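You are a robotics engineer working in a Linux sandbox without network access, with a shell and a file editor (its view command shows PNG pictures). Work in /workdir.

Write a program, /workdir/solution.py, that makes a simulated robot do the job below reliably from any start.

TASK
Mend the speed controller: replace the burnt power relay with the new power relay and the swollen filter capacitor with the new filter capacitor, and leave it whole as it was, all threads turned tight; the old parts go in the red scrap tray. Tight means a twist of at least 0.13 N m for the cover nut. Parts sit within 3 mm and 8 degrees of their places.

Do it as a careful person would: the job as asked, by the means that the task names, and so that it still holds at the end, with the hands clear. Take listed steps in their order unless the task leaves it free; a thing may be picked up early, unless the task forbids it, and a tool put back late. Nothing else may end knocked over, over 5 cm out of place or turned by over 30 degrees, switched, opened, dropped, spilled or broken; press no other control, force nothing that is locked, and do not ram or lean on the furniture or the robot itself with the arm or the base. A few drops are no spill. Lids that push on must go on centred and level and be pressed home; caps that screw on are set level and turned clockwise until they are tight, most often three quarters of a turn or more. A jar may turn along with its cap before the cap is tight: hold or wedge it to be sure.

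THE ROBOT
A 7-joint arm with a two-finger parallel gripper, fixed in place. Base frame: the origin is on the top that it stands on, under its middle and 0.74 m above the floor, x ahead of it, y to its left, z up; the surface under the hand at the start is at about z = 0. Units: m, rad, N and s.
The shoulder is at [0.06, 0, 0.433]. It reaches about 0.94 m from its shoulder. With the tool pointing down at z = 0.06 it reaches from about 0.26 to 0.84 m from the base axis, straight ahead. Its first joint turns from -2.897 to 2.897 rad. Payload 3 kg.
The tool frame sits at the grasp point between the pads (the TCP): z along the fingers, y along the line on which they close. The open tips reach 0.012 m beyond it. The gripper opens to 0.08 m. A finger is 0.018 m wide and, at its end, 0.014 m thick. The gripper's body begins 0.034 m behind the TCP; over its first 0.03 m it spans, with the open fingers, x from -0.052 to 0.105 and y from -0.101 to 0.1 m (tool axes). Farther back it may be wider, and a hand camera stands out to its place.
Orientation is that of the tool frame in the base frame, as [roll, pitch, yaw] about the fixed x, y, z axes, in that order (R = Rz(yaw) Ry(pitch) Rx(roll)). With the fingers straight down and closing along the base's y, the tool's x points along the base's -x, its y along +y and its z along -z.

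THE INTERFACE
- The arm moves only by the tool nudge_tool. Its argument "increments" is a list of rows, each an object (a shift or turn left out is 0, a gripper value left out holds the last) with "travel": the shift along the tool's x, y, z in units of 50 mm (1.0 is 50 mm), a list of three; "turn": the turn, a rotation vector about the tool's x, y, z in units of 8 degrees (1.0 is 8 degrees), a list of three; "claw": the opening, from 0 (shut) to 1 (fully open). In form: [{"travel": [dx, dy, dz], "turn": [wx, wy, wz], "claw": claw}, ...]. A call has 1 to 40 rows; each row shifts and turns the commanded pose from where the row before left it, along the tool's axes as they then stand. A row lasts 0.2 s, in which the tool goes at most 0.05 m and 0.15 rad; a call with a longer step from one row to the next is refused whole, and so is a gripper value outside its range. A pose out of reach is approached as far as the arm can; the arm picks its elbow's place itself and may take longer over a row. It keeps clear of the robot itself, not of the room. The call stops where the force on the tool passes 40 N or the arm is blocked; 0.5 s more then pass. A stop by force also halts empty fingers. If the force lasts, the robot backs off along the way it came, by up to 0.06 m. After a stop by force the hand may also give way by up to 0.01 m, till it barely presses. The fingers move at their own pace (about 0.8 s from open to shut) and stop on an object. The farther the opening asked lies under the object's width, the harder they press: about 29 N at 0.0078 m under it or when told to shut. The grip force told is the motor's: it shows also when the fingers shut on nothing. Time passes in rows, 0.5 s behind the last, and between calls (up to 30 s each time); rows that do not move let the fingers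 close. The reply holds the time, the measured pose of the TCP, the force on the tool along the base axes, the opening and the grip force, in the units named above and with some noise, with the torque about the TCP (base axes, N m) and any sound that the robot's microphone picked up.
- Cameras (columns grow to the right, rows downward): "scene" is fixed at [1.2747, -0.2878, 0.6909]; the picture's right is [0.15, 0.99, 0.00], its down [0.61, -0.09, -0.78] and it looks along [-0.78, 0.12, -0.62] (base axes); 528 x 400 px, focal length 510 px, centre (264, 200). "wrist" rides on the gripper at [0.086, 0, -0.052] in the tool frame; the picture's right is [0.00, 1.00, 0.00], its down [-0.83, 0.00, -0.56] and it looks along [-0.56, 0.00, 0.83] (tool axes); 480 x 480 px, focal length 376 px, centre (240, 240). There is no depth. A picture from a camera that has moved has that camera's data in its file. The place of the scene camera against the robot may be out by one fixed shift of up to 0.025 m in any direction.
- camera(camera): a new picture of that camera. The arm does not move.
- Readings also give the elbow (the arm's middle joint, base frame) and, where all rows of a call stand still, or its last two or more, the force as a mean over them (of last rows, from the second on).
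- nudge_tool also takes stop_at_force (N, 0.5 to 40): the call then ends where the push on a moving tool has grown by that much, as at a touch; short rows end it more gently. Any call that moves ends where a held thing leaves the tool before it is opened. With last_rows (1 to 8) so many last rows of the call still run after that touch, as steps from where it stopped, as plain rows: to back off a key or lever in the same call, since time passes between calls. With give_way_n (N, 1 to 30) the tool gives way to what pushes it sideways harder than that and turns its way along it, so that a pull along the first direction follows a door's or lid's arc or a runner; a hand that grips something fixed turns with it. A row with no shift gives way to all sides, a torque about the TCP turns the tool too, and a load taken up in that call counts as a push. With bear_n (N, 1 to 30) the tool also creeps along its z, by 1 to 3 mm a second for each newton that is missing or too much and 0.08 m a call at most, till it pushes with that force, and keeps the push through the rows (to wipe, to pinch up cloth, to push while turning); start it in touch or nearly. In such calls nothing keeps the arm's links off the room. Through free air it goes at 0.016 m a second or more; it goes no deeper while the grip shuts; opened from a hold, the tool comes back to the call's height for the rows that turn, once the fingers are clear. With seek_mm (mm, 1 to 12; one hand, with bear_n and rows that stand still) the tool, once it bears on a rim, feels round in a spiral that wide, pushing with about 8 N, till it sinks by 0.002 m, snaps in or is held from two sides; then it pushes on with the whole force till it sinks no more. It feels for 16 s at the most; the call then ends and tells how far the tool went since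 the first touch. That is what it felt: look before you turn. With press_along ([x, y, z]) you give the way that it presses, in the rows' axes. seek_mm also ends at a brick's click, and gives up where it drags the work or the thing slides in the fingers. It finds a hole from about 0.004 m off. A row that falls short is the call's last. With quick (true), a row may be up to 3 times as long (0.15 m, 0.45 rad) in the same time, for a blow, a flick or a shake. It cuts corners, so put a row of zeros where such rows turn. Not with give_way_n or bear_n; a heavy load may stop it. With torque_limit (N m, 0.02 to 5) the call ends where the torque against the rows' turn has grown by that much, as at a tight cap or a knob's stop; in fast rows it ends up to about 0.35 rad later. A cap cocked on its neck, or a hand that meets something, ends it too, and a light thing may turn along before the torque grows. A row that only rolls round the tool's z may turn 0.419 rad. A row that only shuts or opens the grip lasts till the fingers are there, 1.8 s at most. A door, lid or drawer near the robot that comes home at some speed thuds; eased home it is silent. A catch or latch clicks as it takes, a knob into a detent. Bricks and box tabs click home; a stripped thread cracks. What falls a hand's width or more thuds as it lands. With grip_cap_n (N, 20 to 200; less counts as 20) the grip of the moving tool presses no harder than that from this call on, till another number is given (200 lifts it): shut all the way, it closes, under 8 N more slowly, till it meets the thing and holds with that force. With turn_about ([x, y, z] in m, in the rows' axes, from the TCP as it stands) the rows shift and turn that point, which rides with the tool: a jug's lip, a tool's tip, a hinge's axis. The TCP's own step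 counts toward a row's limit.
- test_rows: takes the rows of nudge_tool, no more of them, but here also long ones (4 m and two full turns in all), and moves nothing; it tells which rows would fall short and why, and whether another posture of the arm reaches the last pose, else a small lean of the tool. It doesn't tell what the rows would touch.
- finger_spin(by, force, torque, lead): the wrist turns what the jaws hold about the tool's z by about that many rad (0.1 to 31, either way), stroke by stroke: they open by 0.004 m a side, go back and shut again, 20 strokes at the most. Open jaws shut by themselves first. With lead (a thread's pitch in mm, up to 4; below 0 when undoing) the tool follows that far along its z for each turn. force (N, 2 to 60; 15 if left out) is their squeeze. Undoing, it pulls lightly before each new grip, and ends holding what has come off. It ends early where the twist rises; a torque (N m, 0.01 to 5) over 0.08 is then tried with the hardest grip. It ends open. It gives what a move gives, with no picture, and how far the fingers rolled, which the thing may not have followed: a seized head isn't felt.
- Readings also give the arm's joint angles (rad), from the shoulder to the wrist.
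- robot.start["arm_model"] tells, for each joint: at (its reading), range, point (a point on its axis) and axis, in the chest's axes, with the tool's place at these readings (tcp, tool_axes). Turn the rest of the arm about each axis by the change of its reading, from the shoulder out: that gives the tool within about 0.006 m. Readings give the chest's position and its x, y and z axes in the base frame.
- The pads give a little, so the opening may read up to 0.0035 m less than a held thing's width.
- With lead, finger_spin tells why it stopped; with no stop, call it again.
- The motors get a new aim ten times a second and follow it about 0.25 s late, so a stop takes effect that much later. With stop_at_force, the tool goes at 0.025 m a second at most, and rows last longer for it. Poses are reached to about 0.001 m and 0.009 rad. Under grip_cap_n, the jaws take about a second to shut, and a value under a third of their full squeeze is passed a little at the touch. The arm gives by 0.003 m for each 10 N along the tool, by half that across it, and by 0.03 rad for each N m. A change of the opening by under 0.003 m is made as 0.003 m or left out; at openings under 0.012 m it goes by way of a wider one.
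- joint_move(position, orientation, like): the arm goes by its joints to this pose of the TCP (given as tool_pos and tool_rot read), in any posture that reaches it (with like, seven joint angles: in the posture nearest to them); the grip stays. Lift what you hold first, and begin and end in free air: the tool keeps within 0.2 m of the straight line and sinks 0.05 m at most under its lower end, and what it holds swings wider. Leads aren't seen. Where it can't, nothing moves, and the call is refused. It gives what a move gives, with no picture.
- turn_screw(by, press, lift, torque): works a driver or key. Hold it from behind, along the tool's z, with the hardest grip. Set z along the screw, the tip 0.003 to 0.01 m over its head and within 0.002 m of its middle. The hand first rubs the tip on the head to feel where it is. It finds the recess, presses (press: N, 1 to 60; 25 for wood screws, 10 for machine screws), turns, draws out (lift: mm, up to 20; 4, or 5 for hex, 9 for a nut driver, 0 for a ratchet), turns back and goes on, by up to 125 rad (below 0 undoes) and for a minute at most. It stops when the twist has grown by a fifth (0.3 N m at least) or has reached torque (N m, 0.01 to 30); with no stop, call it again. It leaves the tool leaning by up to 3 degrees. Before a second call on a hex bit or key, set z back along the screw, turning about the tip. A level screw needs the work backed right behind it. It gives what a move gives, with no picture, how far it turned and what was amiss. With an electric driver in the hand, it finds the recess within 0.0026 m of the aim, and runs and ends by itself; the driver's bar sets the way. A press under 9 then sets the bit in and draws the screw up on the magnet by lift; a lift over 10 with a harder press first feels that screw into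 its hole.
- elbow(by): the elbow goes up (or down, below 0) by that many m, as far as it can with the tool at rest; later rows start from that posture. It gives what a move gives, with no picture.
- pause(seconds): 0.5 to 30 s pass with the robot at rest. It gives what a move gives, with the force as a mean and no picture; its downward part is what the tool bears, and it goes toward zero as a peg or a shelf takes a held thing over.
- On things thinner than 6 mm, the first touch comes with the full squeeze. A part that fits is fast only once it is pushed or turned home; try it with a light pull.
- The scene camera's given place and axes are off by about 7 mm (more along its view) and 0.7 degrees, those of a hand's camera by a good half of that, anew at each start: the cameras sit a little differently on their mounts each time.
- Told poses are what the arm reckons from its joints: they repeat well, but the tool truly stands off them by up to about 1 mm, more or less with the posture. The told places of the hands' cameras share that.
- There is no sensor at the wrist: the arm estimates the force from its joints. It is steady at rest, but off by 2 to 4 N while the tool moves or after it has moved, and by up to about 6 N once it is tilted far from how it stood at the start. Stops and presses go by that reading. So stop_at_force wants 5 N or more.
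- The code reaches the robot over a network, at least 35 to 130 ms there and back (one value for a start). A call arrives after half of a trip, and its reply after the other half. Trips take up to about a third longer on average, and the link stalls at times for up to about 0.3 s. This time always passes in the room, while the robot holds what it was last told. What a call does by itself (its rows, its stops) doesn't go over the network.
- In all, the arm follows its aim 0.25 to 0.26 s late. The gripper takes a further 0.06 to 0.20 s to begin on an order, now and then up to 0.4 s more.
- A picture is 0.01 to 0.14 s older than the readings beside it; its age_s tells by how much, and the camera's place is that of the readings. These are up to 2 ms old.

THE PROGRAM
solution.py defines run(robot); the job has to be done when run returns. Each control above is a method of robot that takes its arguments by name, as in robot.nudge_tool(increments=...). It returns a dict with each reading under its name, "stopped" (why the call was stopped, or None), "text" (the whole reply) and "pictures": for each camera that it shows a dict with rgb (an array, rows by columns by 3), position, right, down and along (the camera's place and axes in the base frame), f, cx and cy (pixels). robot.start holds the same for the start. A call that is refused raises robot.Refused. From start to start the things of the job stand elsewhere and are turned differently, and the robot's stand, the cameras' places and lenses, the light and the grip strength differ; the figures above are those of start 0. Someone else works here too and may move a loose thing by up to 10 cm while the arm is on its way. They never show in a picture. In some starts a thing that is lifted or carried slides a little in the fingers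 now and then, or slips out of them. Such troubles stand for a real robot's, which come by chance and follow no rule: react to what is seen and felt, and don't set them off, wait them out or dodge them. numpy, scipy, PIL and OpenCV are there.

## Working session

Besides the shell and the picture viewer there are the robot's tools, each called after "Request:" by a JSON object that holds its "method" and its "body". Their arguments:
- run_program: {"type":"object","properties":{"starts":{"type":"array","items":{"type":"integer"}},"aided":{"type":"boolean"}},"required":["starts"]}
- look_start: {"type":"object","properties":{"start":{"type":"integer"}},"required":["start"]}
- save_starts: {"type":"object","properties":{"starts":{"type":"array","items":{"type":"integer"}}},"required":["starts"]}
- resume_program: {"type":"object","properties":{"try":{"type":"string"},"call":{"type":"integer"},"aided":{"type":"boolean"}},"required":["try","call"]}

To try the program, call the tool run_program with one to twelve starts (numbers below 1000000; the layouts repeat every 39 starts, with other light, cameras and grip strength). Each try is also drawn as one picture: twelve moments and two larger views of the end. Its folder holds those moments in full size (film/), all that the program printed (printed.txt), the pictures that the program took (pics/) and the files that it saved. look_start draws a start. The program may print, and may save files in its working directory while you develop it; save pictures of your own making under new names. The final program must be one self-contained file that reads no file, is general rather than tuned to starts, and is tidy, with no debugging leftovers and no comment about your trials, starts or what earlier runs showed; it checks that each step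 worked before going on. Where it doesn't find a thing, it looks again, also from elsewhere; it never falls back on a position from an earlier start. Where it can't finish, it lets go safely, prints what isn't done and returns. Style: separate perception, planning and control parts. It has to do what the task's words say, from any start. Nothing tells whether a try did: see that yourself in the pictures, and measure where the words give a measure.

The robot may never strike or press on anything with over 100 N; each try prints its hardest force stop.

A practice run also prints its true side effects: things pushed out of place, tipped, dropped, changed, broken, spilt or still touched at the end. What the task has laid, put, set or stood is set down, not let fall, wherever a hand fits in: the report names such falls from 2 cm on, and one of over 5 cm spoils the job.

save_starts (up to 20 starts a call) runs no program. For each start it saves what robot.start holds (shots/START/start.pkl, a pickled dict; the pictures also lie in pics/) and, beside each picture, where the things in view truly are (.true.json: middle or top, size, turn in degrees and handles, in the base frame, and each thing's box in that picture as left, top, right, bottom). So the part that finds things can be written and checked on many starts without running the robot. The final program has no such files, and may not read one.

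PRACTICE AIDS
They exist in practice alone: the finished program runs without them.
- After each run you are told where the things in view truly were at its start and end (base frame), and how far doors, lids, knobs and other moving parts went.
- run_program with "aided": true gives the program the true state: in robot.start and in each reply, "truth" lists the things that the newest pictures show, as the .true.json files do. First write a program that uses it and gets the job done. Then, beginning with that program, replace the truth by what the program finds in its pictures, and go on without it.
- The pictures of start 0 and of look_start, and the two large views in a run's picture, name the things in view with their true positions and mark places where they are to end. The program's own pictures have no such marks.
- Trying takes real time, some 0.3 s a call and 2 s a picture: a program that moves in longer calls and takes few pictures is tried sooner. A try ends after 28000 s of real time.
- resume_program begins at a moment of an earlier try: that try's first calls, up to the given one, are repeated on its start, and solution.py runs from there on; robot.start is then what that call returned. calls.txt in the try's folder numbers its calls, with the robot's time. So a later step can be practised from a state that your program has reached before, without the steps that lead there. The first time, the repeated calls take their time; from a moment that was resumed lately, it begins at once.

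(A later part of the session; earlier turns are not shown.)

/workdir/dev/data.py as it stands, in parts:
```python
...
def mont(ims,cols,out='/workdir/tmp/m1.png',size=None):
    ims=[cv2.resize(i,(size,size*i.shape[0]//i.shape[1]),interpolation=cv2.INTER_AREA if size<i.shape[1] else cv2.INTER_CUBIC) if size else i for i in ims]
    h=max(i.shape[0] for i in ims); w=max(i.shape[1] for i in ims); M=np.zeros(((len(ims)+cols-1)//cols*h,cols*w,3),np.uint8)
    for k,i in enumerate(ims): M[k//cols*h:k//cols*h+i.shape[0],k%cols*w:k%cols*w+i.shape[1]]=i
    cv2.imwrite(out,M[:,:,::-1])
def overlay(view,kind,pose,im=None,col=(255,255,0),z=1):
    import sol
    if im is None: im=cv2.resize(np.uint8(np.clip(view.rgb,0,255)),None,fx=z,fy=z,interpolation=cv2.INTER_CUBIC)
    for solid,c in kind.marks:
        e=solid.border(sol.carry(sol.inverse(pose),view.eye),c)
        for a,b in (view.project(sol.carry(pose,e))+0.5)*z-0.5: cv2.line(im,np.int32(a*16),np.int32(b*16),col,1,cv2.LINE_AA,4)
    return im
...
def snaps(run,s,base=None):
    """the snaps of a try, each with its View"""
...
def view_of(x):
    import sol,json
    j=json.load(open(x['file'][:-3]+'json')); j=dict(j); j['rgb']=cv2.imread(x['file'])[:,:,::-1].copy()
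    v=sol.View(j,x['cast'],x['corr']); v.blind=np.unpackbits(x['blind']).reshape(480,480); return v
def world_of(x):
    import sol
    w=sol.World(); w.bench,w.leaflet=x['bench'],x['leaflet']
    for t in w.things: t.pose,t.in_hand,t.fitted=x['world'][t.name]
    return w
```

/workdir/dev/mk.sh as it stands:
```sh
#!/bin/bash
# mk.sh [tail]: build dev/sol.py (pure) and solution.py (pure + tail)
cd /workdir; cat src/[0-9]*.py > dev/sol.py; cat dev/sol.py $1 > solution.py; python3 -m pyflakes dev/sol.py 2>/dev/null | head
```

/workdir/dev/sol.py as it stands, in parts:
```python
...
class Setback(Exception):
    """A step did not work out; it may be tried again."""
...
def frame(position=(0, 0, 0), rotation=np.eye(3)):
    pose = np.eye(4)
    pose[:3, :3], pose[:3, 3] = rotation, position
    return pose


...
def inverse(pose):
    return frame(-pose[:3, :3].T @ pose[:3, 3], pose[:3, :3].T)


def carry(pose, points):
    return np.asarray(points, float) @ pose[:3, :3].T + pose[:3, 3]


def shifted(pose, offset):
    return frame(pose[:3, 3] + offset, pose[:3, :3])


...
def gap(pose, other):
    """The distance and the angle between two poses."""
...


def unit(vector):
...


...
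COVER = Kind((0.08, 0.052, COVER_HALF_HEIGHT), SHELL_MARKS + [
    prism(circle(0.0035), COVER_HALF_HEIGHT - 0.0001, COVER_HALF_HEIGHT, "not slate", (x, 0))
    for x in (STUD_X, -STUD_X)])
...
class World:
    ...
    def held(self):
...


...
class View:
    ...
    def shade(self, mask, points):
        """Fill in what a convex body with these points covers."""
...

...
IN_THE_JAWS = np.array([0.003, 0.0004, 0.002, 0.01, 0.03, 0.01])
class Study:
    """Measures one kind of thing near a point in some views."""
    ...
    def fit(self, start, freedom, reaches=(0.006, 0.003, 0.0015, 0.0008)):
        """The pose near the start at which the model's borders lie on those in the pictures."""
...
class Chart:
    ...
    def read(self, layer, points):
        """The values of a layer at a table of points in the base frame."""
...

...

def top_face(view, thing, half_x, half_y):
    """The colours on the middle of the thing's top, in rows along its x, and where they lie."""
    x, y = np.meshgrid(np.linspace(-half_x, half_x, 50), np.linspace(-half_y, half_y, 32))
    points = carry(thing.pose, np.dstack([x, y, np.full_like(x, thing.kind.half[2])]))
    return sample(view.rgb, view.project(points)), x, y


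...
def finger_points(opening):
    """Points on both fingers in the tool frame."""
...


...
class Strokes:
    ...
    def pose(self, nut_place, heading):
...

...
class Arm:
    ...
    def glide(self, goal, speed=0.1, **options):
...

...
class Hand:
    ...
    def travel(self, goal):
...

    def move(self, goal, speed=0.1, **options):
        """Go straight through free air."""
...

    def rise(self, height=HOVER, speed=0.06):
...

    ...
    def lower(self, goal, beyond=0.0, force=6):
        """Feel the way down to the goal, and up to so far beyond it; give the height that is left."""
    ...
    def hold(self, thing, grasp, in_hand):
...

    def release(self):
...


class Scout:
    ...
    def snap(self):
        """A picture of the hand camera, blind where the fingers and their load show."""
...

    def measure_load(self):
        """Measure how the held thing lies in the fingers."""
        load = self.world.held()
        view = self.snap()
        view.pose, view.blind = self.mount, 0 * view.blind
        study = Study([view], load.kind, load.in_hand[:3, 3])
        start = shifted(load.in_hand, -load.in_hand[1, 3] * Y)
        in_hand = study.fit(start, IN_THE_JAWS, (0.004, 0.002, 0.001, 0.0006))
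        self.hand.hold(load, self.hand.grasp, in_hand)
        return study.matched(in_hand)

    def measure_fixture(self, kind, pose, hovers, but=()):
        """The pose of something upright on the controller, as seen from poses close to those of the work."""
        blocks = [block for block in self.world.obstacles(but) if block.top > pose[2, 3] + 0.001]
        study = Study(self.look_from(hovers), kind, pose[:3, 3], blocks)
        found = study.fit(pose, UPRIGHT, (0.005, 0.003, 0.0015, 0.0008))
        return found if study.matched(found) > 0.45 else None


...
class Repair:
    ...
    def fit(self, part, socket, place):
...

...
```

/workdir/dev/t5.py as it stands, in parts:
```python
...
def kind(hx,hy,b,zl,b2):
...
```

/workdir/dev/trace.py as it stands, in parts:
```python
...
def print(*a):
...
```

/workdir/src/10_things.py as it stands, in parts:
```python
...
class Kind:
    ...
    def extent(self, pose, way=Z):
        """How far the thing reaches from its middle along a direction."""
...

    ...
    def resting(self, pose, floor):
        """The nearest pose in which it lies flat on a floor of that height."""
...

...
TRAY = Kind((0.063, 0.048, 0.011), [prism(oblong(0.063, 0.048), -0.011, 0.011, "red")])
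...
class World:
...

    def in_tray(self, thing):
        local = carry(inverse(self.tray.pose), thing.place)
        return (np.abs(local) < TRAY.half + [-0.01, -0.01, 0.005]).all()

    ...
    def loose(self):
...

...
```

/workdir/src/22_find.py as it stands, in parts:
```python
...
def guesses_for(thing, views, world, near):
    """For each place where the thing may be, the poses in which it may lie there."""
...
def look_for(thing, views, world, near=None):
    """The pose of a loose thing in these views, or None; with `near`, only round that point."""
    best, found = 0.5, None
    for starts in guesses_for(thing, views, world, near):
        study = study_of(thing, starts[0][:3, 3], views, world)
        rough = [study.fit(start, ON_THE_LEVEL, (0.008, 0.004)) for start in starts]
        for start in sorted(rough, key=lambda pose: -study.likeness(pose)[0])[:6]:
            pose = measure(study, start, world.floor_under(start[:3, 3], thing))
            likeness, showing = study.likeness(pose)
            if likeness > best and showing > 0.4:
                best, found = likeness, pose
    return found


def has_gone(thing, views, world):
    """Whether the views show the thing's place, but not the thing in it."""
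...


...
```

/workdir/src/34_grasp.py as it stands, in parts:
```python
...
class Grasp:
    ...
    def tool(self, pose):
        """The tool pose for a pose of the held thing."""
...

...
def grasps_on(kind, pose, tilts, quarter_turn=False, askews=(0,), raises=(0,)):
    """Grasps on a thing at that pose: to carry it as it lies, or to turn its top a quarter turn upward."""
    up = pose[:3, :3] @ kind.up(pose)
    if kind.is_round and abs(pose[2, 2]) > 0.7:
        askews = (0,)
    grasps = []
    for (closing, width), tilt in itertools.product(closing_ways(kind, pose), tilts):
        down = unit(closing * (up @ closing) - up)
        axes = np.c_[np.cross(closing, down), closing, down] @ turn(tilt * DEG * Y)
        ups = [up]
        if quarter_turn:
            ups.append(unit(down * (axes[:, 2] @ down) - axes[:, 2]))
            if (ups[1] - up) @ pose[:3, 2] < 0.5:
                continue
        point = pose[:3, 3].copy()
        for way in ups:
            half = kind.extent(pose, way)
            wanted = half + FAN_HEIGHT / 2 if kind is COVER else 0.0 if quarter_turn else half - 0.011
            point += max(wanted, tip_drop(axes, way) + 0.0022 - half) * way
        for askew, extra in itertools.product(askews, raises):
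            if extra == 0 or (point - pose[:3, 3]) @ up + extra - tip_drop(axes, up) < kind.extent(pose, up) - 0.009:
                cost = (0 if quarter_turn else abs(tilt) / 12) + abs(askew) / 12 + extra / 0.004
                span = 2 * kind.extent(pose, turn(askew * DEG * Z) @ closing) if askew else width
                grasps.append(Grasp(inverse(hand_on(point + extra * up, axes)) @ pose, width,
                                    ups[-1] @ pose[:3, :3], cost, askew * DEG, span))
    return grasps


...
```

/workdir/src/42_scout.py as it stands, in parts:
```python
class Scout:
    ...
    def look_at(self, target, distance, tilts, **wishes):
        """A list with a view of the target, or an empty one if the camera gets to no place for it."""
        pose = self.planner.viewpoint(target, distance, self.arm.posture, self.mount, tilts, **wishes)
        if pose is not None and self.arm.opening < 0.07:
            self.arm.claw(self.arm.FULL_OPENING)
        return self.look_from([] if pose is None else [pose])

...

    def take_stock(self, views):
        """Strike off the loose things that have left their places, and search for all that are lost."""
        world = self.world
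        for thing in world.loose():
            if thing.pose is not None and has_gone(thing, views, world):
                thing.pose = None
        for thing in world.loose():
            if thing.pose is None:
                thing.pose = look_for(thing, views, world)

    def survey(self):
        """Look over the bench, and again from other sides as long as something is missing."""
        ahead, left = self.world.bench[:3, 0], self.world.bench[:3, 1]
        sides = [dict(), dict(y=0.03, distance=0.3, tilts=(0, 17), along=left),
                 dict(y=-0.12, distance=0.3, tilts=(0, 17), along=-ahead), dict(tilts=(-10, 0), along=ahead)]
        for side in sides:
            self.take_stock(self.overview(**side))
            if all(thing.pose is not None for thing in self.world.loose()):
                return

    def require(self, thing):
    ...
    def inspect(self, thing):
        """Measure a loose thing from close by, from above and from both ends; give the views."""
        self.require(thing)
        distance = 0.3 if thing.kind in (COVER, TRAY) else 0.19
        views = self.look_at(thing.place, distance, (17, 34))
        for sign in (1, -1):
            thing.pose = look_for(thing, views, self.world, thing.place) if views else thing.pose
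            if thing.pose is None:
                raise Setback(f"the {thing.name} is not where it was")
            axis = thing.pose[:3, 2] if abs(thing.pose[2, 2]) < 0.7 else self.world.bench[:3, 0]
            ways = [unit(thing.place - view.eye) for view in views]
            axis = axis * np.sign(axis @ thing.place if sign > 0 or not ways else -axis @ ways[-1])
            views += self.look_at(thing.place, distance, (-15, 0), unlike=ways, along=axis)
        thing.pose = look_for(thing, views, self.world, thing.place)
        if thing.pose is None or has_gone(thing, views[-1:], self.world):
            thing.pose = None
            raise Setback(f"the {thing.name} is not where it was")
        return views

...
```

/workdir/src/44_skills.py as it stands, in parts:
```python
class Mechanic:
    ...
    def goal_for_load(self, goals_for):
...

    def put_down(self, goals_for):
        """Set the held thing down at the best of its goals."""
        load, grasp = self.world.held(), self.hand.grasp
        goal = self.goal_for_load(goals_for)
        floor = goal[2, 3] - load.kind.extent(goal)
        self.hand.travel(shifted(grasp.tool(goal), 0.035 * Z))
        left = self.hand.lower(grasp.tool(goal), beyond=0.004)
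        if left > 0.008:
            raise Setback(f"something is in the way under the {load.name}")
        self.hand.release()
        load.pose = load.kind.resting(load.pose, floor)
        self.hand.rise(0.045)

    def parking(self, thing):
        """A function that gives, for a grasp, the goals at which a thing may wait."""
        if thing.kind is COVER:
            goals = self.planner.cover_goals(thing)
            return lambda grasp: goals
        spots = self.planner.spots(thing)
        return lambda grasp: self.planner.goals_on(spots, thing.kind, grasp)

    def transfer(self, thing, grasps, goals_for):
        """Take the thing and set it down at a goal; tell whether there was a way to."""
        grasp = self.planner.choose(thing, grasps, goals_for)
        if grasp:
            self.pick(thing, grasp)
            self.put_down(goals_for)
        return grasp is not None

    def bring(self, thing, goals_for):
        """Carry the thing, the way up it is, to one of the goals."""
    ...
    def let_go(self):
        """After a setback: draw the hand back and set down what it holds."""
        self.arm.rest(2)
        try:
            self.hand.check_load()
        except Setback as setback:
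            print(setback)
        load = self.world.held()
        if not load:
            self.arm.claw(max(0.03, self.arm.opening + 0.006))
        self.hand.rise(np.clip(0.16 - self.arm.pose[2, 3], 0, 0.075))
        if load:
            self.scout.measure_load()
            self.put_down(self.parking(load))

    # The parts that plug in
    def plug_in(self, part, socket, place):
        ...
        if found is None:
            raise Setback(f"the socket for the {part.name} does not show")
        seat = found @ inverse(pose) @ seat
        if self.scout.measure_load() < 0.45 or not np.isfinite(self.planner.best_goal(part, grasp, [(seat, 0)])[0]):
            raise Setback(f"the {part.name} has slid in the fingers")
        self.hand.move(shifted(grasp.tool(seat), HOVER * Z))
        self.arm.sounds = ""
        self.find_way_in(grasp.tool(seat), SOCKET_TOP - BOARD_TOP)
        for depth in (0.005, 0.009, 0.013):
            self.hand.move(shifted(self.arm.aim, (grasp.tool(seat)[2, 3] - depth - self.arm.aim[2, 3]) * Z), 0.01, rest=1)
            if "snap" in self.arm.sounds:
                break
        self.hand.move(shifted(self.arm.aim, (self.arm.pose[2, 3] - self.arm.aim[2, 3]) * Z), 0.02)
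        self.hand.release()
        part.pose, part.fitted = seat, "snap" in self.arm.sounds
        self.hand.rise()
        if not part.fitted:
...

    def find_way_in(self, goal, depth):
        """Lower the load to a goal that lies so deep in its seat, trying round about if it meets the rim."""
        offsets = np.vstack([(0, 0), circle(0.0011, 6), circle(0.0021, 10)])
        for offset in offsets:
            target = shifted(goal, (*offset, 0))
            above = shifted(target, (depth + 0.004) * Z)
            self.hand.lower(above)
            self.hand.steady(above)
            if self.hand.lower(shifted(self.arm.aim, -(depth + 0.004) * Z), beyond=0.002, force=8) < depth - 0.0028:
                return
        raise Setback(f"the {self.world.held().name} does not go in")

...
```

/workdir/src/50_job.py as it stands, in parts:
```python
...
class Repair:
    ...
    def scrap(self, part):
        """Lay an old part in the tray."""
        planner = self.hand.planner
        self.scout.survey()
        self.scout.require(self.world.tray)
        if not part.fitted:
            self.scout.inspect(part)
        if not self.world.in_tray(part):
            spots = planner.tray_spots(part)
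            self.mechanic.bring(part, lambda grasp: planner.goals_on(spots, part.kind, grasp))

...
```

View /workdir/tmp/m1.png

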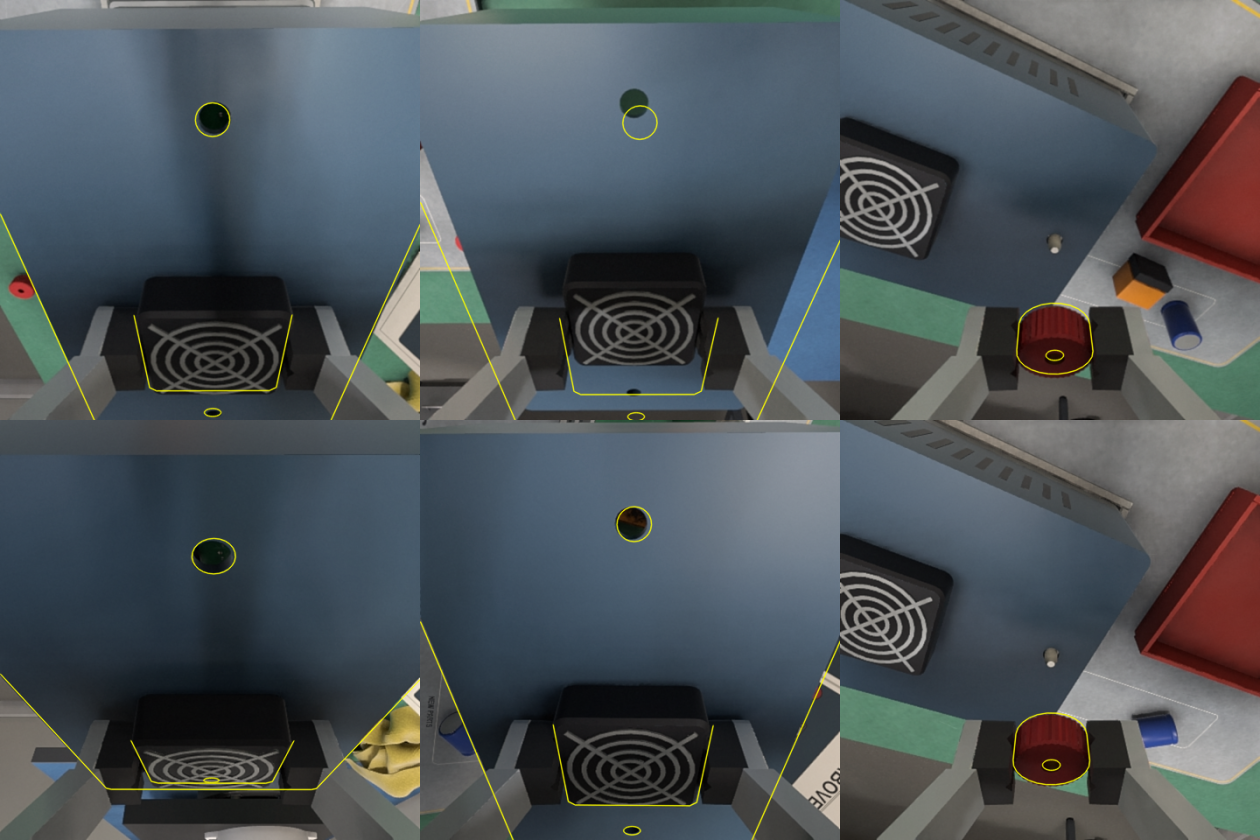

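```bash
cd /workdir && python3 - <<'E'
p='src/22_find.py'; s=open(p).read()
s=s.replace('''def top_face(''','''def measure_in_jaws(view, kind, before, down):
    """How a held thing lies now, and how well that matches; all in the tool frame.

    It may have slid some way, down or out along the fingers.
    """
    study = Study([view], kind, before[:3, 3])
    centred = shifted(before, -before[1, 3] * Y)
    slides = [0 * Z] + [way * length for way in (Z, unit(down * [1, 0, 1])) for length in (0.004, 0.008, 0.012)]
    poses = [study.fit(shifted(centred, slide), IN_THE_JAWS, (0.003, 0.002, 0.001, 0.0006)) for slide in slides]
    matches = [study.matched(pose) - 10 * gap(pose, centred)[0] for pose in poses]
    best = poses[np.argmax(matches)]
    return best, study.matched(best)


def top_face(''')
open(p,'w').write(s)
p='src/42_scout.py'; s=open(p).read()
a=s.index('    def measure_load'); b=s.index('    def measure_fixture')
s=s[:a]+'''    def measure_load(self):
        """Measure how the held thing lies in the fingers; tell how well the picture matches."""
        load = self.world.held()
        view = self.snap()
        view.pose, view.blind = self.mount, 0 * view.blind
        if load.kind is COVER:
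            for finger in np.split(finger_points(self.arm.opening), 2):
                view.shade(view.blind, finger)
        in_hand, matched = measure_in_jaws(view, load.kind, load.in_hand, -self.arm.pose[2, :3])
        self.hand.hold(load, self.hand.grasp, in_hand)
        return matched

'''+s[b:]
open(p,'w').write(s)
E
dev/mk.sh dev/trace.py; cd dev; cat > t4.py <<'E'
from data import *
import sol,sys
from sol import *
np.set_printoptions(precision=1,suppress=True)
NAMES={'cover':'vented cover','first nut':'cover nut','second nut':'cover nut','burnt relay':'burnt power relay','swollen capacitor':'swollen filter capacitor','new relay':'new power relay','new capacitor':'new filter capacitor','scrap tray':'scrap tray'}
ims=[]
for run,s in ((20,13),(20,27)):
  for x in snaps(run,s):
    if 'measure_load' not in x['by'] or x['call']>400: continue
    w=world_of(x); L=w.held()
    v=view_of(x); v.pose=inverse(x['tool'])@v.pose; v.blind*=0
    if L.kind is COVER:
        for f in np.split(finger_points(x['opening']),2): v.shade(v.blind,f)
    q,m=measure_in_jaws(v,L.kind,L.in_hand,-x['tool'][2,:3]); p=x['tool']@q
    c=p[:3,3]+(0.007*p[:3,2] if L.kind is COVER else 0)
    t=min([t for t in x['truth'] if t['name']==NAMES[L.name]],key=lambda t:np.linalg.norm(c-t['centre']))
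    print(s,x['call'],L.name,(q-L.in_hand)[:3,3]*1000,'err',(c-t['centre'])*1000,f"up{np.degrees(np.arccos(p[2,2])):.1f}/{t['tilt']} m{m:.2f}")
    if 'relay' not in L.name and 'nut' not in L.name: ims.append(overlay(v,L.kind,q,z=2)[(0 if L.kind is COVER else 560):,(0 if L.kind is COVER else 280):(960 if L.kind is COVER else 680)])
mont(ims,3,size=420)
E
python3 t4.py
```

```text
13 82 first nut [-0.2  0.1 -1. ] err [ 1.  -0.  -0.8] up0.2/0 m0.89
13 195 second nut [ 0.5 -0.3 -0.1] err [1.4 0.2 0.1] up1.8/0 m0.91
13 237 cover [-0.3  0.5 -0.7] err [ 0.4 -0.8 -0.1] up0.8/0 m0.70
13 246 cover [ 0.7 -0.8  9.6] err [ 1.3  0.4 -0.1] up0.3/0 m0.67
13 309 burnt relay [0.4 0.1 0.5] err [ 2.   0.5 -0.3] up1.1/0 m1.00
13 339 new relay [ 1.  -0.5 -0.2] err [ 0.9 -1.4  0.9] up90.7/90 m0.74
13 367 new relay [-0.1  0.2  0.3] err [ 0.5 -0.  -0.9] up1.0/0 m0.94
13 376 new relay [ 2.7 -0.3 -0.8] err [ 1.9 -0.4  0.5] up2.2/3 m0.99
27 80 first nut [-0.4 -0.1 -0.2] err [-0.1  0.5 -0.7] up0.1/0 m0.86
27 142 second nut [-1.5  0.1  0.4] err [-0.2  0.7 -1.7] up1.1/0 m0.86
27 170 cover [-3.1 -0.2  0.6] err [-3.1 -0.2  0.1] up2.3/0 m0.45
27 204 cover [-1.2 -0.4  0.5] err [-1.6 -0.4 -0.9] up21.7/22 m0.64
27 231 burnt relay [-0.6 -0.   0.8] err [-0.7 -0.2 -1.3] up0.7/0 m0.96
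27 260 new relay [-2.3 -0.7 -1.2] err [-0.8 -0.6  0.5] up92.3/90 m0.37
27 286 new relay [ 0.5  0.6 -0.1] err [-0.1 -0.6 -0.1] up90.6/90 m0.78
27 314 new relay [-0.1 -0.1  0.4] err [-0.4 -1.  -0.2] up0.1/0 m0.98
27 322 new relay [ 0.5  0.7 -0.8] err [-0.3 -0.7 -0.8] up2.0/3 m0.99
27 354 swollen capacitor [-1.5  0.2  1.2] err [ 0.3  0.8 -2.6] up0.4/0 m0.54
27 382 new capacitor [-1.1  0.2  1.4] err [-0.6 -0.4 -0.2] up91.0/90 m0.92
```

View /workdir/tmp/m1.png

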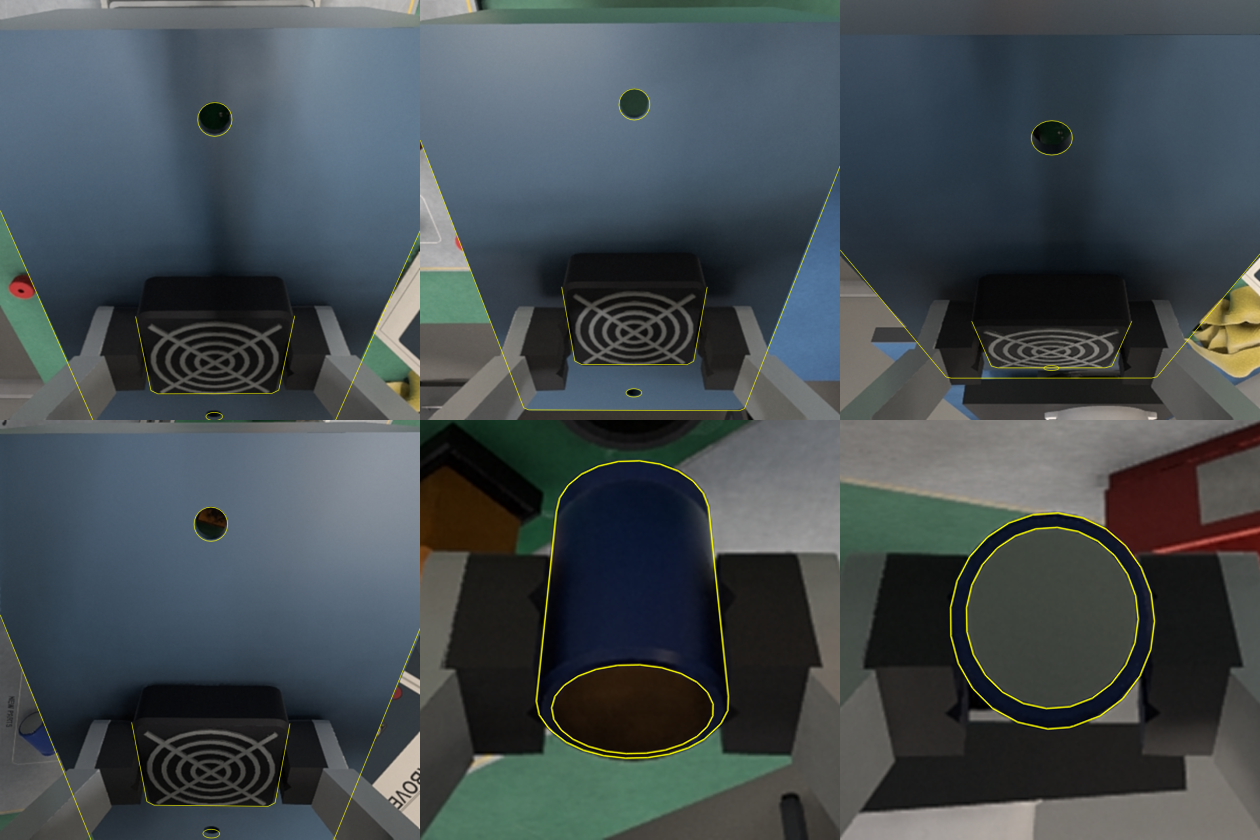

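```bash
cd /workdir && python3 - <<'E'
def sub(p,a,b,n=1):
    s=open(p).read(); assert a in s,(p,a); open(p,'w').write(s.replace(a,b) if n==0 else s.replace(a,b,n))
def between(p,a,b,new):
    s=open(p).read(); i=s.index(a); j=s.index(b,i); open(p,'w').write(s[:i]+new+s[j:])
p='src/44_skills.py'
between(p,'    def put_down','    def parking','''    def put_down(self, goals_for):
        """Set the held thing down at the best of its goals."""
        world, load, grasp = self.world, self.world.held(), self.hand.grasp
        goal = self.goal_for_load(goals_for)
        self.hand.travel(shifted(grasp.tool(goal), 0.035 * Z))
        if world.in_tray(goal) and has_gone(world.tray, [self.scout.snap()], world):
            raise Setback("the scrap tray is not where it was")
        self.scout.measure_load()
        floor = goal[2, 3] - load.kind.extent(goal)
        hanging = self.arm.aim @ load.in_hand
        drop = hanging[2, 3] - load.kind.extent(hanging) - floor
        if self.hand.lower(shifted(self.arm.aim, -drop * Z), beyond=0.005) > 0.008:
            raise Setback(f"something is in the way under the {load.name}")
        self.hand.release()
        load.pose = load.kind.resting(load.pose, floor)
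        self.hand.rise(0.045)

''')
sub(p,'''        if load:
            self.scout.measure_load()
            self.put_down(''','''        if load:
            self.scout.measure_load()
            self.scout.survey()
            self.put_down(''')
between(p,'        for depth in (0.005, 0.009, 0.013):','    def find_way_in','''        self.hand.release()
        self.hand.rise(0.03)
        part.pose, part.fitted = seat, self.press_home(carry(seat, part.kind.half[2] * Z))
        self.hand.rise()
        if not part.fitted:
            raise Setback(f"the {part.name} did not click home")

    def press_home(self, top):
        """Press on a part's top with shut fingers, harder each time; tell whether it has clicked."""
        axes = self.arm.aim[:3, :3]
        lowest = (np.clip(-0.2 * axes[2, 0], -0.007, 0.007), 0, 0.012)
        touch = frame(top - axes @ lowest, axes)
        self.hand.move(shifted(touch, 0.008 * Z), claw=0.0)
        for force in (16, 26, 34):
            self.arm.glide(shifted(touch, -0.02 * Z), 0.008, stop_at_force=force)
            self.hand.move(shifted(touch, 0.004 * Z), 0.03)
            if "snap" in self.arm.sounds:
                return True
        return False

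''')
p='src/10_things.py'
sub(p,'''    def in_tray(self, thing):
        local = carry(inverse(self.tray.pose), thing.place)
        return (np.abs(local) < TRAY.half + [-0.01, -0.01, 0.005]).all()''','''    def in_tray(self, pose):
        if pose is None or self.tray.pose is None:
            return False
        return (np.abs(carry(inverse(self.tray.pose), pose[:3, 3])) < TRAY.half + [-0.01, -0.01, 0.005]).all()''')
sub('src/50_job.py','self.world.in_tray(part)','self.world.in_tray(part.pose)')
sub('src/34_grasp.py',"cost = (0 if quarter_turn else abs(tilt) / 12) + abs(askew) / 12 + extra / 0.004","cost = lean_cost * abs(tilt) + abs(askew) / 12 + extra / 0.004")
sub('src/34_grasp.py',"    grasps = []\n    for (closing","    grasps, lean_cost = [], 0 if quarter_turn else 1 / 3 if kind is COVER else 1 / 12\n    for (closing")
p='src/42_scout.py'
sub(p,"if pose is not None and self.arm.opening < 0.07:","if pose is not None and self.arm.opening < 0.07 and not self.world.held():")
between(p,'    def take_stock','    def survey','''    def take_stock(self, views):
        """Strike off the loose things that have left their places, and search for all that are lost.

        What lay in the tray is first looked for where the tray would have taken it.
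        """
        world, tray = self.world, self.world.tray
        scrap = [(part, inverse(tray.pose) @ part.pose) for part in world.loose()
                 if part is not tray and world.in_tray(part.pose)]
        for thing in world.loose():
            if thing.pose is not None and has_gone(thing, views, world):
                thing.pose = None
            if thing.pose is None and thing is tray:
                tray.pose = look_for(tray, views, world)
                for part, inside in scrap:
                    part.pose = None if tray.pose is None else tray.pose @ inside
        for thing in world.loose():
            if thing.pose is None:
                thing.pose = look_for(thing, views, world)

''')
sub(p,'''            thing.pose = look_for(thing, views, self.world, thing.place) if views else thing.pose
            if thing.pose is None:
                raise Setback(f"the {thing.name} is not where it was")
''','''            seen = look_for(thing, views, self.world, thing.place)
            thing.pose = thing.pose if seen is None else seen
''')
p='src/22_find.py'
sub(p,'''    best, found = 0.5, None
    for starts in guesses_for(thing, views, world, near):''','''    best, found = 0.5, None
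    for starts in guesses_for(thing, views, world, near) if views else []:''')
E
dev/mk.sh dev/trace.py
```

```text
(no output)
```

Request:
{"method": "run_program", "body": {"starts": [0,1,2,3,4,5,6,7,8,9,10,11], "aided": true}}

```text
start 0: the program ran to its end; ended at 2043 s after 1569 calls; force stops 0; side effects: none; picture: runs/021_start0/film.png
truly, at the start (base frame, m): vented cover middle [0.633, -0.3, 0.055], turned 135.0 degrees; cover nut middle [0.678, -0.346, 0.083], turned 135.0 degrees; cover nut middle [0.588, -0.255, 0.083], turned 135.0 degrees; new power relay middle [0.704, -0.383, 0.018], turned -162.0 degrees; new filter capacitor middle [0.562, -0.064, 0.019], turned -150.0 degrees; red scrap tray top [0.474, -0.191, 0.012], turned -45.0 degrees; scrap tray middle [0.474, -0.191, 0.019], turned 135.0 degrees
truly, at the end (base frame, m): vented cover middle [0.634, -0.3, 0.055], turned -45.0 degrees; cover nut middle [0.679, -0.345, 0.083], turned -42.0 degrees; cover nut middle [0.588, -0.255, 0.083], turned 113.0 degrees; burnt power relay middle [0.497, -0.212, 0.026], turned -60.0 degrees; swollen filter capacitor middle [0.456, -0.169, 0.029], turned -90.0 degrees; red scrap tray top [0.474, -0.191, 0.012], turned -45.0 degrees; scrap tray middle [0.474, -0.191, 0.019], turned 135.0 degrees; speed controller base middle [0.634, -0.3, 0.045], turned 135.0 degrees; repair jig middle [0.64, -0.293, 0.006], turned 135.0 degrees; speed controller leaflet middle [0.486, -0.487, 0.133], turned 135.0 degrees; yellow bench cloth middle [0.182, -0.235, 0.024], its own corners [[0.156, -0.301, 0.002], [0.09, -0.242, 0.021], [0.171, -0.141, 0.014], [0.214, -0.36, 0.001]], 17% lying open
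Not done: check the bench 2043s setbacks 7

start 1: the program ran to its end; ended at 734 s after 455 calls; force stops 0; side effects: none; picture: runs/021_start1/film.png
truly, at the start (base frame, m): vented cover middle [0.704, -0.371, 0.055], turned 135.0 degrees; cover nut middle [0.749, -0.416, 0.083], turned 135.0 degrees; cover nut middle [0.658, -0.326, 0.083], turned 135.0 degrees; new power relay middle [0.781, -0.248, 0.015], turned 121.0 degrees; new filter capacitor middle [0.612, -0.11, 0.019], turned -129.0 degrees; red scrap tray top [0.566, -0.219, 0.012], turned 136.0 degrees; yellow bench cloth middle [0.252, -0.306, 0.024], its own corners [[0.227, -0.371, 0.002], [0.161, -0.313, 0.021], [0.242, -0.212, 0.014], [0.285, -0.43, 0.001]], 17% lying open; speed controller leaflet middle [0.517, -0.544, 0.133], turned 140.0 degrees
truly, at the end (base frame, m): vented cover middle [0.461, -0.005, 0.035], turned 45.0 degrees; cover nut middle [0.723, -0.151, 0.007], turned 140.0 degrees; new power relay middle [0.781, -0.248, 0.015], turned 122.0 degrees; new filter capacitor middle [0.611, -0.112, 0.019], turned -122.0 degrees; burnt power relay middle [0.587, -0.24, 0.026], turned 150.0 degrees; swollen filter capacitor middle [0.699, -0.339, 0.049], turned 135.0 degrees; red scrap tray top [0.566, -0.219, 0.012], turned 136.0 degrees; speed controller base middle [0.703, -0.371, 0.045], turned 135.0 degrees; repair jig middle [0.711, -0.364, 0.006], turned 135.0 degrees; scrap tray middle [0.566, -0.219, 0.019], turned -44.0 degrees; speed controller leaflet middle [0.517, -0.544, 0.133], turned 140.0 degrees
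Not done: fit the new relay; scrap the swollen capacitor; fi 734s setbacks 7

start 2: the program ran to its end; ended at 901 s after 635 calls; force stops 0; side effects: none; picture: runs/021_start2/film.png
truly, at the start (base frame, m): vented cover middle [0.71, 0.235, 0.055], turned 180.0 degrees; cover nut middle [0.774, 0.235, 0.083], turned -180.0 degrees; cover nut middle [0.646, 0.235, 0.083], turned -180.0 degrees; new power relay middle [0.65, 0.145, 0.018], turned -125.0 degrees; new filter capacitor middle [0.47, 0.351, 0.019], turned -113.0 degrees; red scrap tray top [0.526, 0.189, 0.012], turned 45.0 degrees; yellow bench cloth middle [0.345, -0.038, 0.024], its own corners [[0.373, -0.102, 0.002], [0.285, -0.107, 0.021], [0.271, 0.021, 0.014], [0.456, -0.103, 0.001]], 17% lying open; speed controller leaflet middle [0.697, -0.022, 0.133], turned 179.0 degrees
truly, at the end (base frame, m): vented cover middle [0.29, 0.333, 0.035], turned 90.0 degrees; cover nut middle [0.569, 0.325, 0.015], turned 170.0 degrees; cover nut middle [0.45, 0.264, 0.015], turned -161.0 degrees; new power relay middle [0.734, 0.256, 0.046], turned -180.0 degrees; new filter capacitor middle [0.479, 0.34, 0.019], turned -104.0 degrees; burnt power relay middle [0.549, 0.211, 0.026], turned 30.0 degrees; swollen filter capacitor middle [0.506, 0.168, 0.029], turned 180.0 degrees; red scrap tray top [0.526, 0.189, 0.012], turned 45.0 degrees; scrap tray middle [0.526, 0.189, 0.019], turned -135.0 degrees; speed controller base middle [0.71, 0.236, 0.045], turned -180.0 degrees; repair jig middle [0.71, 0.245, 0.006], turned -180.0 degrees; speed controller leaflet middle [0.697, -0.022, 0.133], turned 179.0 degrees
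Not done: fit the new capacitor; put the cover back; tighten 901s setbacks 8

start 3: the program ran to its end; ended at 2376 s after 1678 calls; force stops 0; side effects: none; picture: runs/021_start3/film.png
truly, at the start (base frame, m): vented cover middle [0.371, 0.562, 0.055], turned -135.0 degrees; cover nut middle [0.417, 0.607, 0.083], turned -135.0 degrees; cover nut middle [0.326, 0.517, 0.083], turned -135.0 degrees; new power relay middle [0.291, 0.605, 0.018], turned 40.0 degrees; new filter capacitor middle [0.153, 0.494, 0.019], turned -54.0 degrees; red scrap tray top [0.262, 0.403, 0.012], turned 45.0 degrees; scrap tray middle [0.262, 0.403, 0.019], turned -135.0 degrees; speed controller base middle [0.371, 0.562, 0.045], turned -135.0 degrees; repair jig middle [0.364, 0.569, 0.006], turned -135.0 degrees
truly, at the end (base frame, m): vented cover middle [0.372, 0.562, 0.055], turned -136.0 degrees; cover nut middle [0.418, 0.607, 0.083], turned -86.0 degrees; cover nut middle [0.327, 0.517, 0.083], turned -115.0 degrees; burnt power relay middle [0.242, 0.382, 0.026], turned -120.0 degrees; swollen filter capacitor middle [0.284, 0.423, 0.029], turned -180.0 degrees; red scrap tray top [0.263, 0.403, 0.012], turned 45.0 degrees; scrap tray middle [0.263, 0.403, 0.019], turned -135.0 degrees; speed controller base middle [0.373, 0.562, 0.045], turned -135.0 degrees; repair jig middle [0.365, 0.569, 0.006], turned -135.0 degrees; speed controller leaflet middle [0.566, 0.367, 0.133], turned -124.0 degrees
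Not done: check the bench 2376s setbacks 7

start 4: the program ran to its end; ended at 1144 s after 803 calls; force stops 1, the hardest at 40 N; side effects: none; picture: runs/021_start4/film.png
truly, at the start (base frame, m): vented cover middle [0.583, 0.35, 0.055], turned -135.0 degrees; cover nut middle [0.629, 0.395, 0.083], turned -135.0 degrees; cover nut middle [0.538, 0.305, 0.083], turned -135.0 degrees; new power relay middle [0.575, 0.466, 0.018], turned 8.0 degrees; new filter capacitor middle [0.373, 0.293, 0.019], turned -51.0 degrees; red scrap tray top [0.474, 0.191, 0.012], turned 45.0 degrees; scrap tray middle [0.474, 0.191, 0.019], turned -135.0 degrees; speed controller base middle [0.583, 0.35, 0.045], turned -135.0 degrees; repair jig middle [0.576, 0.357, 0.006], turned -135.0 degrees
truly, at the end (base frame, m): vented cover middle [0.583, 0.349, 0.055], turned 45.0 degrees; cover nut middle [0.478, 0.485, 0.007], turned -72.0 degrees; cover nut middle [0.437, 0.156, 0.023], turned 143.0 degrees; burnt power relay middle [0.496, 0.212, 0.026], turned -150.0 degrees; swollen filter capacitor middle [0.463, 0.174, 0.029], turned -179.0 degrees; red scrap tray top [0.474, 0.191, 0.012], turned 45.0 degrees; scrap tray middle [0.474, 0.191, 0.019], turned -135.0 degrees; speed controller base middle [0.583, 0.35, 0.045], turned -135.0 degrees; repair jig middle [0.576, 0.357, 0.006], turned -135.0 degrees; speed controller leaflet middle [0.759, 0.184, 0.133], turned -135.0 degrees
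Not done: tighten the first nut; tighten the second nut; che 1144s setbacks 10

start 5: the program ran to its end; ended at 2443 s after 1764 calls; force stops 0; side effects: none; picture: runs/021_start5/film.png
truly, at the start (base frame, m): vented cover middle [0.71, 0.085, 0.055], turned 180.0 degrees; cover nut middle [0.774, 0.085, 0.083], turned -180.0 degrees; cover nut middle [0.646, 0.085, 0.083], turned -180.0 degrees; new power relay middle [0.778, 0.184, 0.018], turned 75.0 degrees; new filter capacitor middle [0.48, 0.178, 0.019], turned -96.0 degrees; red scrap tray top [0.475, 0.082, 0.012], turned -100.0 degrees; scrap tray middle [0.475, 0.082, 0.019], turned 80.0 degrees; speed controller base middle [0.71, 0.085, 0.045], turned 180.0 degrees; repair jig middle [0.71, 0.095, 0.006], turned 180.0 degrees
truly, at the end (base frame, m): vented cover middle [0.71, 0.084, 0.055], turned 180.0 degrees; cover nut middle [0.774, 0.084, 0.083], turned 133.0 degrees; cover nut middle [0.646, 0.085, 0.083], turned -102.0 degrees; burnt power relay middle [0.48, 0.11, 0.026], turned 90.0 degrees; swollen filter capacitor middle [0.47, 0.05, 0.029], turned -150.0 degrees; red scrap tray top [0.475, 0.082, 0.012], turned -100.0 degrees; scrap tray middle [0.475, 0.082, 0.019], turned 80.0 degrees; speed controller base middle [0.71, 0.085, 0.045], turned 180.0 degrees; repair jig middle [0.71, 0.095, 0.006], turned 180.0 degrees; speed controller leaflet middle [0.686, -0.2, 0.133], turned 173.0 degrees
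Not done: check the bench 2443s setbacks 13

start 6: the program ran to its end; ended at 2163 s after 1616 calls; force stops 0; side effects: none; picture: runs/021_start6/film.png
truly, at the start (base frame, m): vented cover middle [0.668, -0.336, 0.055], turned 135.0 degrees; cover nut middle [0.714, -0.381, 0.083], turned 135.0 degrees; cover nut middle [0.623, -0.29, 0.083], turned 135.0 degrees; new power relay middle [0.636, -0.213, 0.018], turned 17.0 degrees; new filter capacitor middle [0.557, -0.15, 0.019], turned -150.0 degrees; red scrap tray top [0.509, -0.226, 0.012], turned -45.0 degrees; yellow bench cloth middle [0.217, -0.27, 0.024], its own corners [[0.191, -0.336, 0.002], [0.126, -0.277, 0.021], [0.207, -0.177, 0.014], [0.25, -0.395, 0.001]], 17% lying open; speed controller leaflet middle [0.473, -0.49, 0.133], turned 131.0 degrees
truly, at the end (base frame, m): vented cover middle [0.668, -0.338, 0.055], turned 135.0 degrees; cover nut middle [0.623, -0.292, 0.083], turned 144.0 degrees; burnt power relay middle [0.53, -0.25, 0.026], turned -60.0 degrees; swollen filter capacitor middle [0.487, -0.207, 0.029], turned -92.0 degrees; red scrap tray top [0.509, -0.227, 0.012], turned -45.0 degrees; scrap tray middle [0.509, -0.227, 0.019], turned 135.0 degrees; speed controller base middle [0.668, -0.337, 0.045], turned 135.0 degrees; repair jig middle [0.675, -0.33, 0.006], turned 135.0 degrees; speed controller leaflet middle [0.473, -0.49, 0.133], turned 131.0 degrees
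Not done: check the bench 2163s setbacks 9

start 7: the program ran to its end; ended at 2248 s after 1602 calls; force stops 0; side effects: none; picture: runs/021_start7/film.png
truly, at the start (base frame, m): vented cover middle [0.407, 0.597, 0.055], turned -135.0 degrees; cover nut middle [0.452, 0.643, 0.083], turned -135.0 degrees; cover nut middle [0.361, 0.552, 0.083], turned -135.0 degrees; new power relay middle [0.318, 0.691, 0.018], turned 1.0 degrees; new filter capacitor middle [0.206, 0.538, 0.019], turned -54.0 degrees; red scrap tray top [0.267, 0.457, 0.012], turned -138.0 degrees; yellow bench cloth middle [0.341, 0.146, 0.024], its own corners [[0.407, 0.121, 0.002], [0.348, 0.055, 0.021], [0.248, 0.136, 0.014], [0.466, 0.179, 0.001]], 17% lying open; speed controller leaflet middle [0.618, 0.429, 0.133], turned -137.0 degrees
truly, at the end (base frame, m): vented cover middle [0.407, 0.597, 0.055], turned -135.0 degrees; cover nut middle [0.452, 0.641, 0.083], turned -50.0 degrees; cover nut middle [0.361, 0.552, 0.083], turned -97.0 degrees; burnt power relay middle [0.289, 0.476, 0.026], turned -150.0 degrees; swollen filter capacitor middle [0.245, 0.436, 0.029], turned 0.0 degrees; red scrap tray top [0.266, 0.457, 0.012], turned -138.0 degrees; scrap tray middle [0.266, 0.457, 0.019], turned 42.0 degrees; speed controller base middle [0.406, 0.596, 0.045], turned -135.0 degrees; repair jig middle [0.399, 0.604, 0.006], turned -135.0 degrees
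Not done: check the bench 2248s setbacks 7

start 8: the program ran to its end; ended at 2830 s after 2019 calls; force stops 0; side effects: none; picture: runs/021_start8/film.png
truly, at the start (base frame, m): vented cover middle [0.407, 0.668, 0.055], turned -135.0 degrees; cover nut middle [0.452, 0.713, 0.083], turned -135.0 degrees; cover nut middle [0.361, 0.623, 0.083], turned -135.0 degrees; new power relay middle [0.27, 0.643, 0.018], turned 145.0 degrees; new filter capacitor middle [0.146, 0.58, 0.019], turned -95.0 degrees; red scrap tray top [0.274, 0.513, 0.012], turned -142.0 degrees; speed controller leaflet middle [0.581, 0.474, 0.133], turned -137.0 degrees; yellow bench cloth middle [0.341, 0.217, 0.024], its own corners [[0.407, 0.191, 0.002], [0.348, 0.126, 0.021], [0.248, 0.207, 0.014], [0.466, 0.249, 0.001]], 17% lying open; scrap tray middle [0.274, 0.513, 0.019], turned 38.0 degrees
truly, at the end (base frame, m): vented cover middle [0.405, 0.669, 0.055], turned 45.0 degrees; cover nut middle [0.451, 0.713, 0.083], turned 14.0 degrees; cover nut middle [0.36, 0.623, 0.083], turned 12.0 degrees; burnt power relay middle [0.296, 0.532, 0.026], turned 30.0 degrees; swollen filter capacitor middle [0.25, 0.497, 0.029], turned 180.0 degrees; red scrap tray top [0.273, 0.513, 0.012], turned -142.0 degrees; scrap tray middle [0.273, 0.513, 0.019], turned 38.0 degrees; speed controller base middle [0.405, 0.668, 0.045], turned -135.0 degrees; repair jig middle [0.399, 0.675, 0.006], turned -135.0 degrees; speed controller leaflet middle [0.581, 0.474, 0.133], turned -137.0 degrees
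Not done: check the bench 2830s setbacks 14

start 9: the program ran to its end; ended at 1093 s after 735 calls; force stops 0; side effects: none; picture: runs/021_start9/film.png
truly, at the start (base frame, m): vented cover middle [0.407, 0.668, 0.055], turned -135.0 degrees; cover nut middle [0.452, 0.713, 0.083], turned -135.0 degrees; cover nut middle [0.361, 0.623, 0.083], turned -135.0 degrees; new power relay middle [0.195, 0.635, 0.018], turned 157.0 degrees; new filter capacitor middle [0.14, 0.604, 0.015], turned 139.0 degrees; red scrap tray top [0.248, 0.514, 0.012], turned -42.0 degrees; yellow bench cloth middle [0.341, 0.217, 0.024], its own corners [[0.407, 0.191, 0.002], [0.348, 0.126, 0.021], [0.248, 0.207, 0.014], [0.466, 0.249, 0.001]], 17% lying open; speed controller leaflet middle [0.583, 0.497, 0.133], turned -140.0 degrees
truly, at the end (base frame, m): vented cover middle [0.405, 0.668, 0.055], turned 45.0 degrees; cover nut middle [0.116, 0.476, 0.007], turned 143.0 degrees; cover nut middle [0.17, 0.434, 0.007], turned 62.0 degrees; burnt power relay middle [0.269, 0.494, 0.026], turned 120.0 degrees; swollen filter capacitor middle [0.225, 0.534, 0.029], turned -90.0 degrees; red scrap tray top [0.248, 0.514, 0.012], turned -42.0 degrees; scrap tray middle [0.248, 0.514, 0.019], turned 138.0 degrees; yellow bench cloth middle [0.341, 0.217, 0.024], its own corners [[0.407, 0.191, 0.002], [0.348, 0.126, 0.021], [0.248, 0.207, 0.014], [0.466, 0.249, 0.001]], 17% lying open; speed controller base middle [0.406, 0.668, 0.045], turned -135.0 degrees; repair jig middle [0.399, 0.675, 0.006], turned -135.0 degrees; speed controller leaflet middle [0.583, 0.497, 0.133], turned -140.0 degrees
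Not done: tighten the first nut; tighten the second nut; che 1093s setbacks 8

start 10: the program ran to its end; ended at 867 s after 611 calls; force stops 0; side effects: mend cover is still touched; picture: runs/021_start10/film.png
truly, at the start (base frame, m): vented cover middle [0.336, 0.597, 0.055], turned -135.0 degrees; cover nut middle [0.381, 0.643, 0.083], turned -135.0 degrees; cover nut middle [0.291, 0.552, 0.083], turned -135.0 degrees; new power relay middle [0.421, 0.689, 0.018], turned 153.0 degrees; new filter capacitor middle [0.178, 0.499, 0.019], turned -41.0 degrees; red scrap tray top [0.226, 0.438, 0.012], turned 45.0 degrees
truly, at the end (base frame, m): vented cover middle [0.025, 0.401, 0.125], turned -45.0 degrees; cover nut middle [0.16, 0.66, 0.007], turned -105.0 degrees; cover nut middle [0.089, 0.477, 0.015], turned -131.0 degrees; new power relay middle [0.339, 0.629, 0.046], turned -135.0 degrees; new filter capacitor middle [0.304, 0.594, 0.047], turned 71.0 degrees; burnt power relay middle [0.248, 0.46, 0.026], turned 30.0 degrees; swollen filter capacitor middle [0.206, 0.417, 0.029], turned 180.0 degrees; red scrap tray top [0.226, 0.439, 0.012], turned 45.0 degrees; scrap tray middle [0.226, 0.439, 0.019], turned -135.0 degrees; yellow bench cloth middle [0.27, 0.146, 0.024], its own corners [[0.336, 0.121, 0.002], [0.277, 0.055, 0.021], [0.177, 0.136, 0.014], [0.395, 0.179, 0.001]], 17% lying open; speed controller base middle [0.336, 0.598, 0.045], turned -135.0 degrees; repair jig middle [0.329, 0.605, 0.006], turned -135.0 degrees
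Not done: put the cover back; tighten the first nut; tighten 866s setbacks 15

start 11: the program ran to its end; ended at 2143 s after 1547 calls; force stops 0; side effects: none; picture: runs/021_start11/film.png
truly, at the start (base frame, m): vented cover middle [0.407, 0.527, 0.055], turned -135.0 degrees; cover nut middle [0.452, 0.572, 0.083], turned -135.0 degrees; cover nut middle [0.361, 0.481, 0.083], turned -135.0 degrees; new power relay middle [0.267, 0.598, 0.014], turned -80.0 degrees; new filter capacitor middle [0.208, 0.436, 0.023], turned -135.0 degrees; red scrap tray top [0.267, 0.348, 0.012], turned -115.0 degrees; speed controller leaflet middle [0.619, 0.33, 0.133], turned -128.0 degrees; scrap tray middle [0.267, 0.348, 0.019], turned 65.0 degrees; yellow bench cloth middle [0.341, 0.075, 0.024], its own corners [[0.407, 0.05, 0.002], [0.348, -0.016, 0.021], [0.248, 0.065, 0.014], [0.466, 0.108, 0.001]], 17% lying open; speed controller base middle [0.407, 0.527, 0.045], turned -135.0 degrees; repair jig middle [0.4, 0.534, 0.006], turned -135.0 degrees
truly, at the end (base frame, m): vented cover middle [0.406, 0.526, 0.055], turned 45.0 degrees; cover nut middle [0.452, 0.571, 0.083], turned 125.0 degrees; cover nut middle [0.361, 0.481, 0.083], turned -2.0 degrees; burnt power relay middle [0.28, 0.374, 0.026], turned 60.0 degrees; swollen filter capacitor middle [0.255, 0.321, 0.029], turned 0.0 degrees; red scrap tray top [0.267, 0.347, 0.012], turned -115.0 degrees; scrap tray middle [0.267, 0.347, 0.019], turned 65.0 degrees; speed controller base middle [0.406, 0.526, 0.045], turned -135.0 degrees; repair jig middle [0.399, 0.533, 0.006], turned -135.0 degrees; speed controller leaflet middle [0.619, 0.33, 0.133], turned -128.0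 degrees
Not done: check the bench 2143s setbacks 7
```

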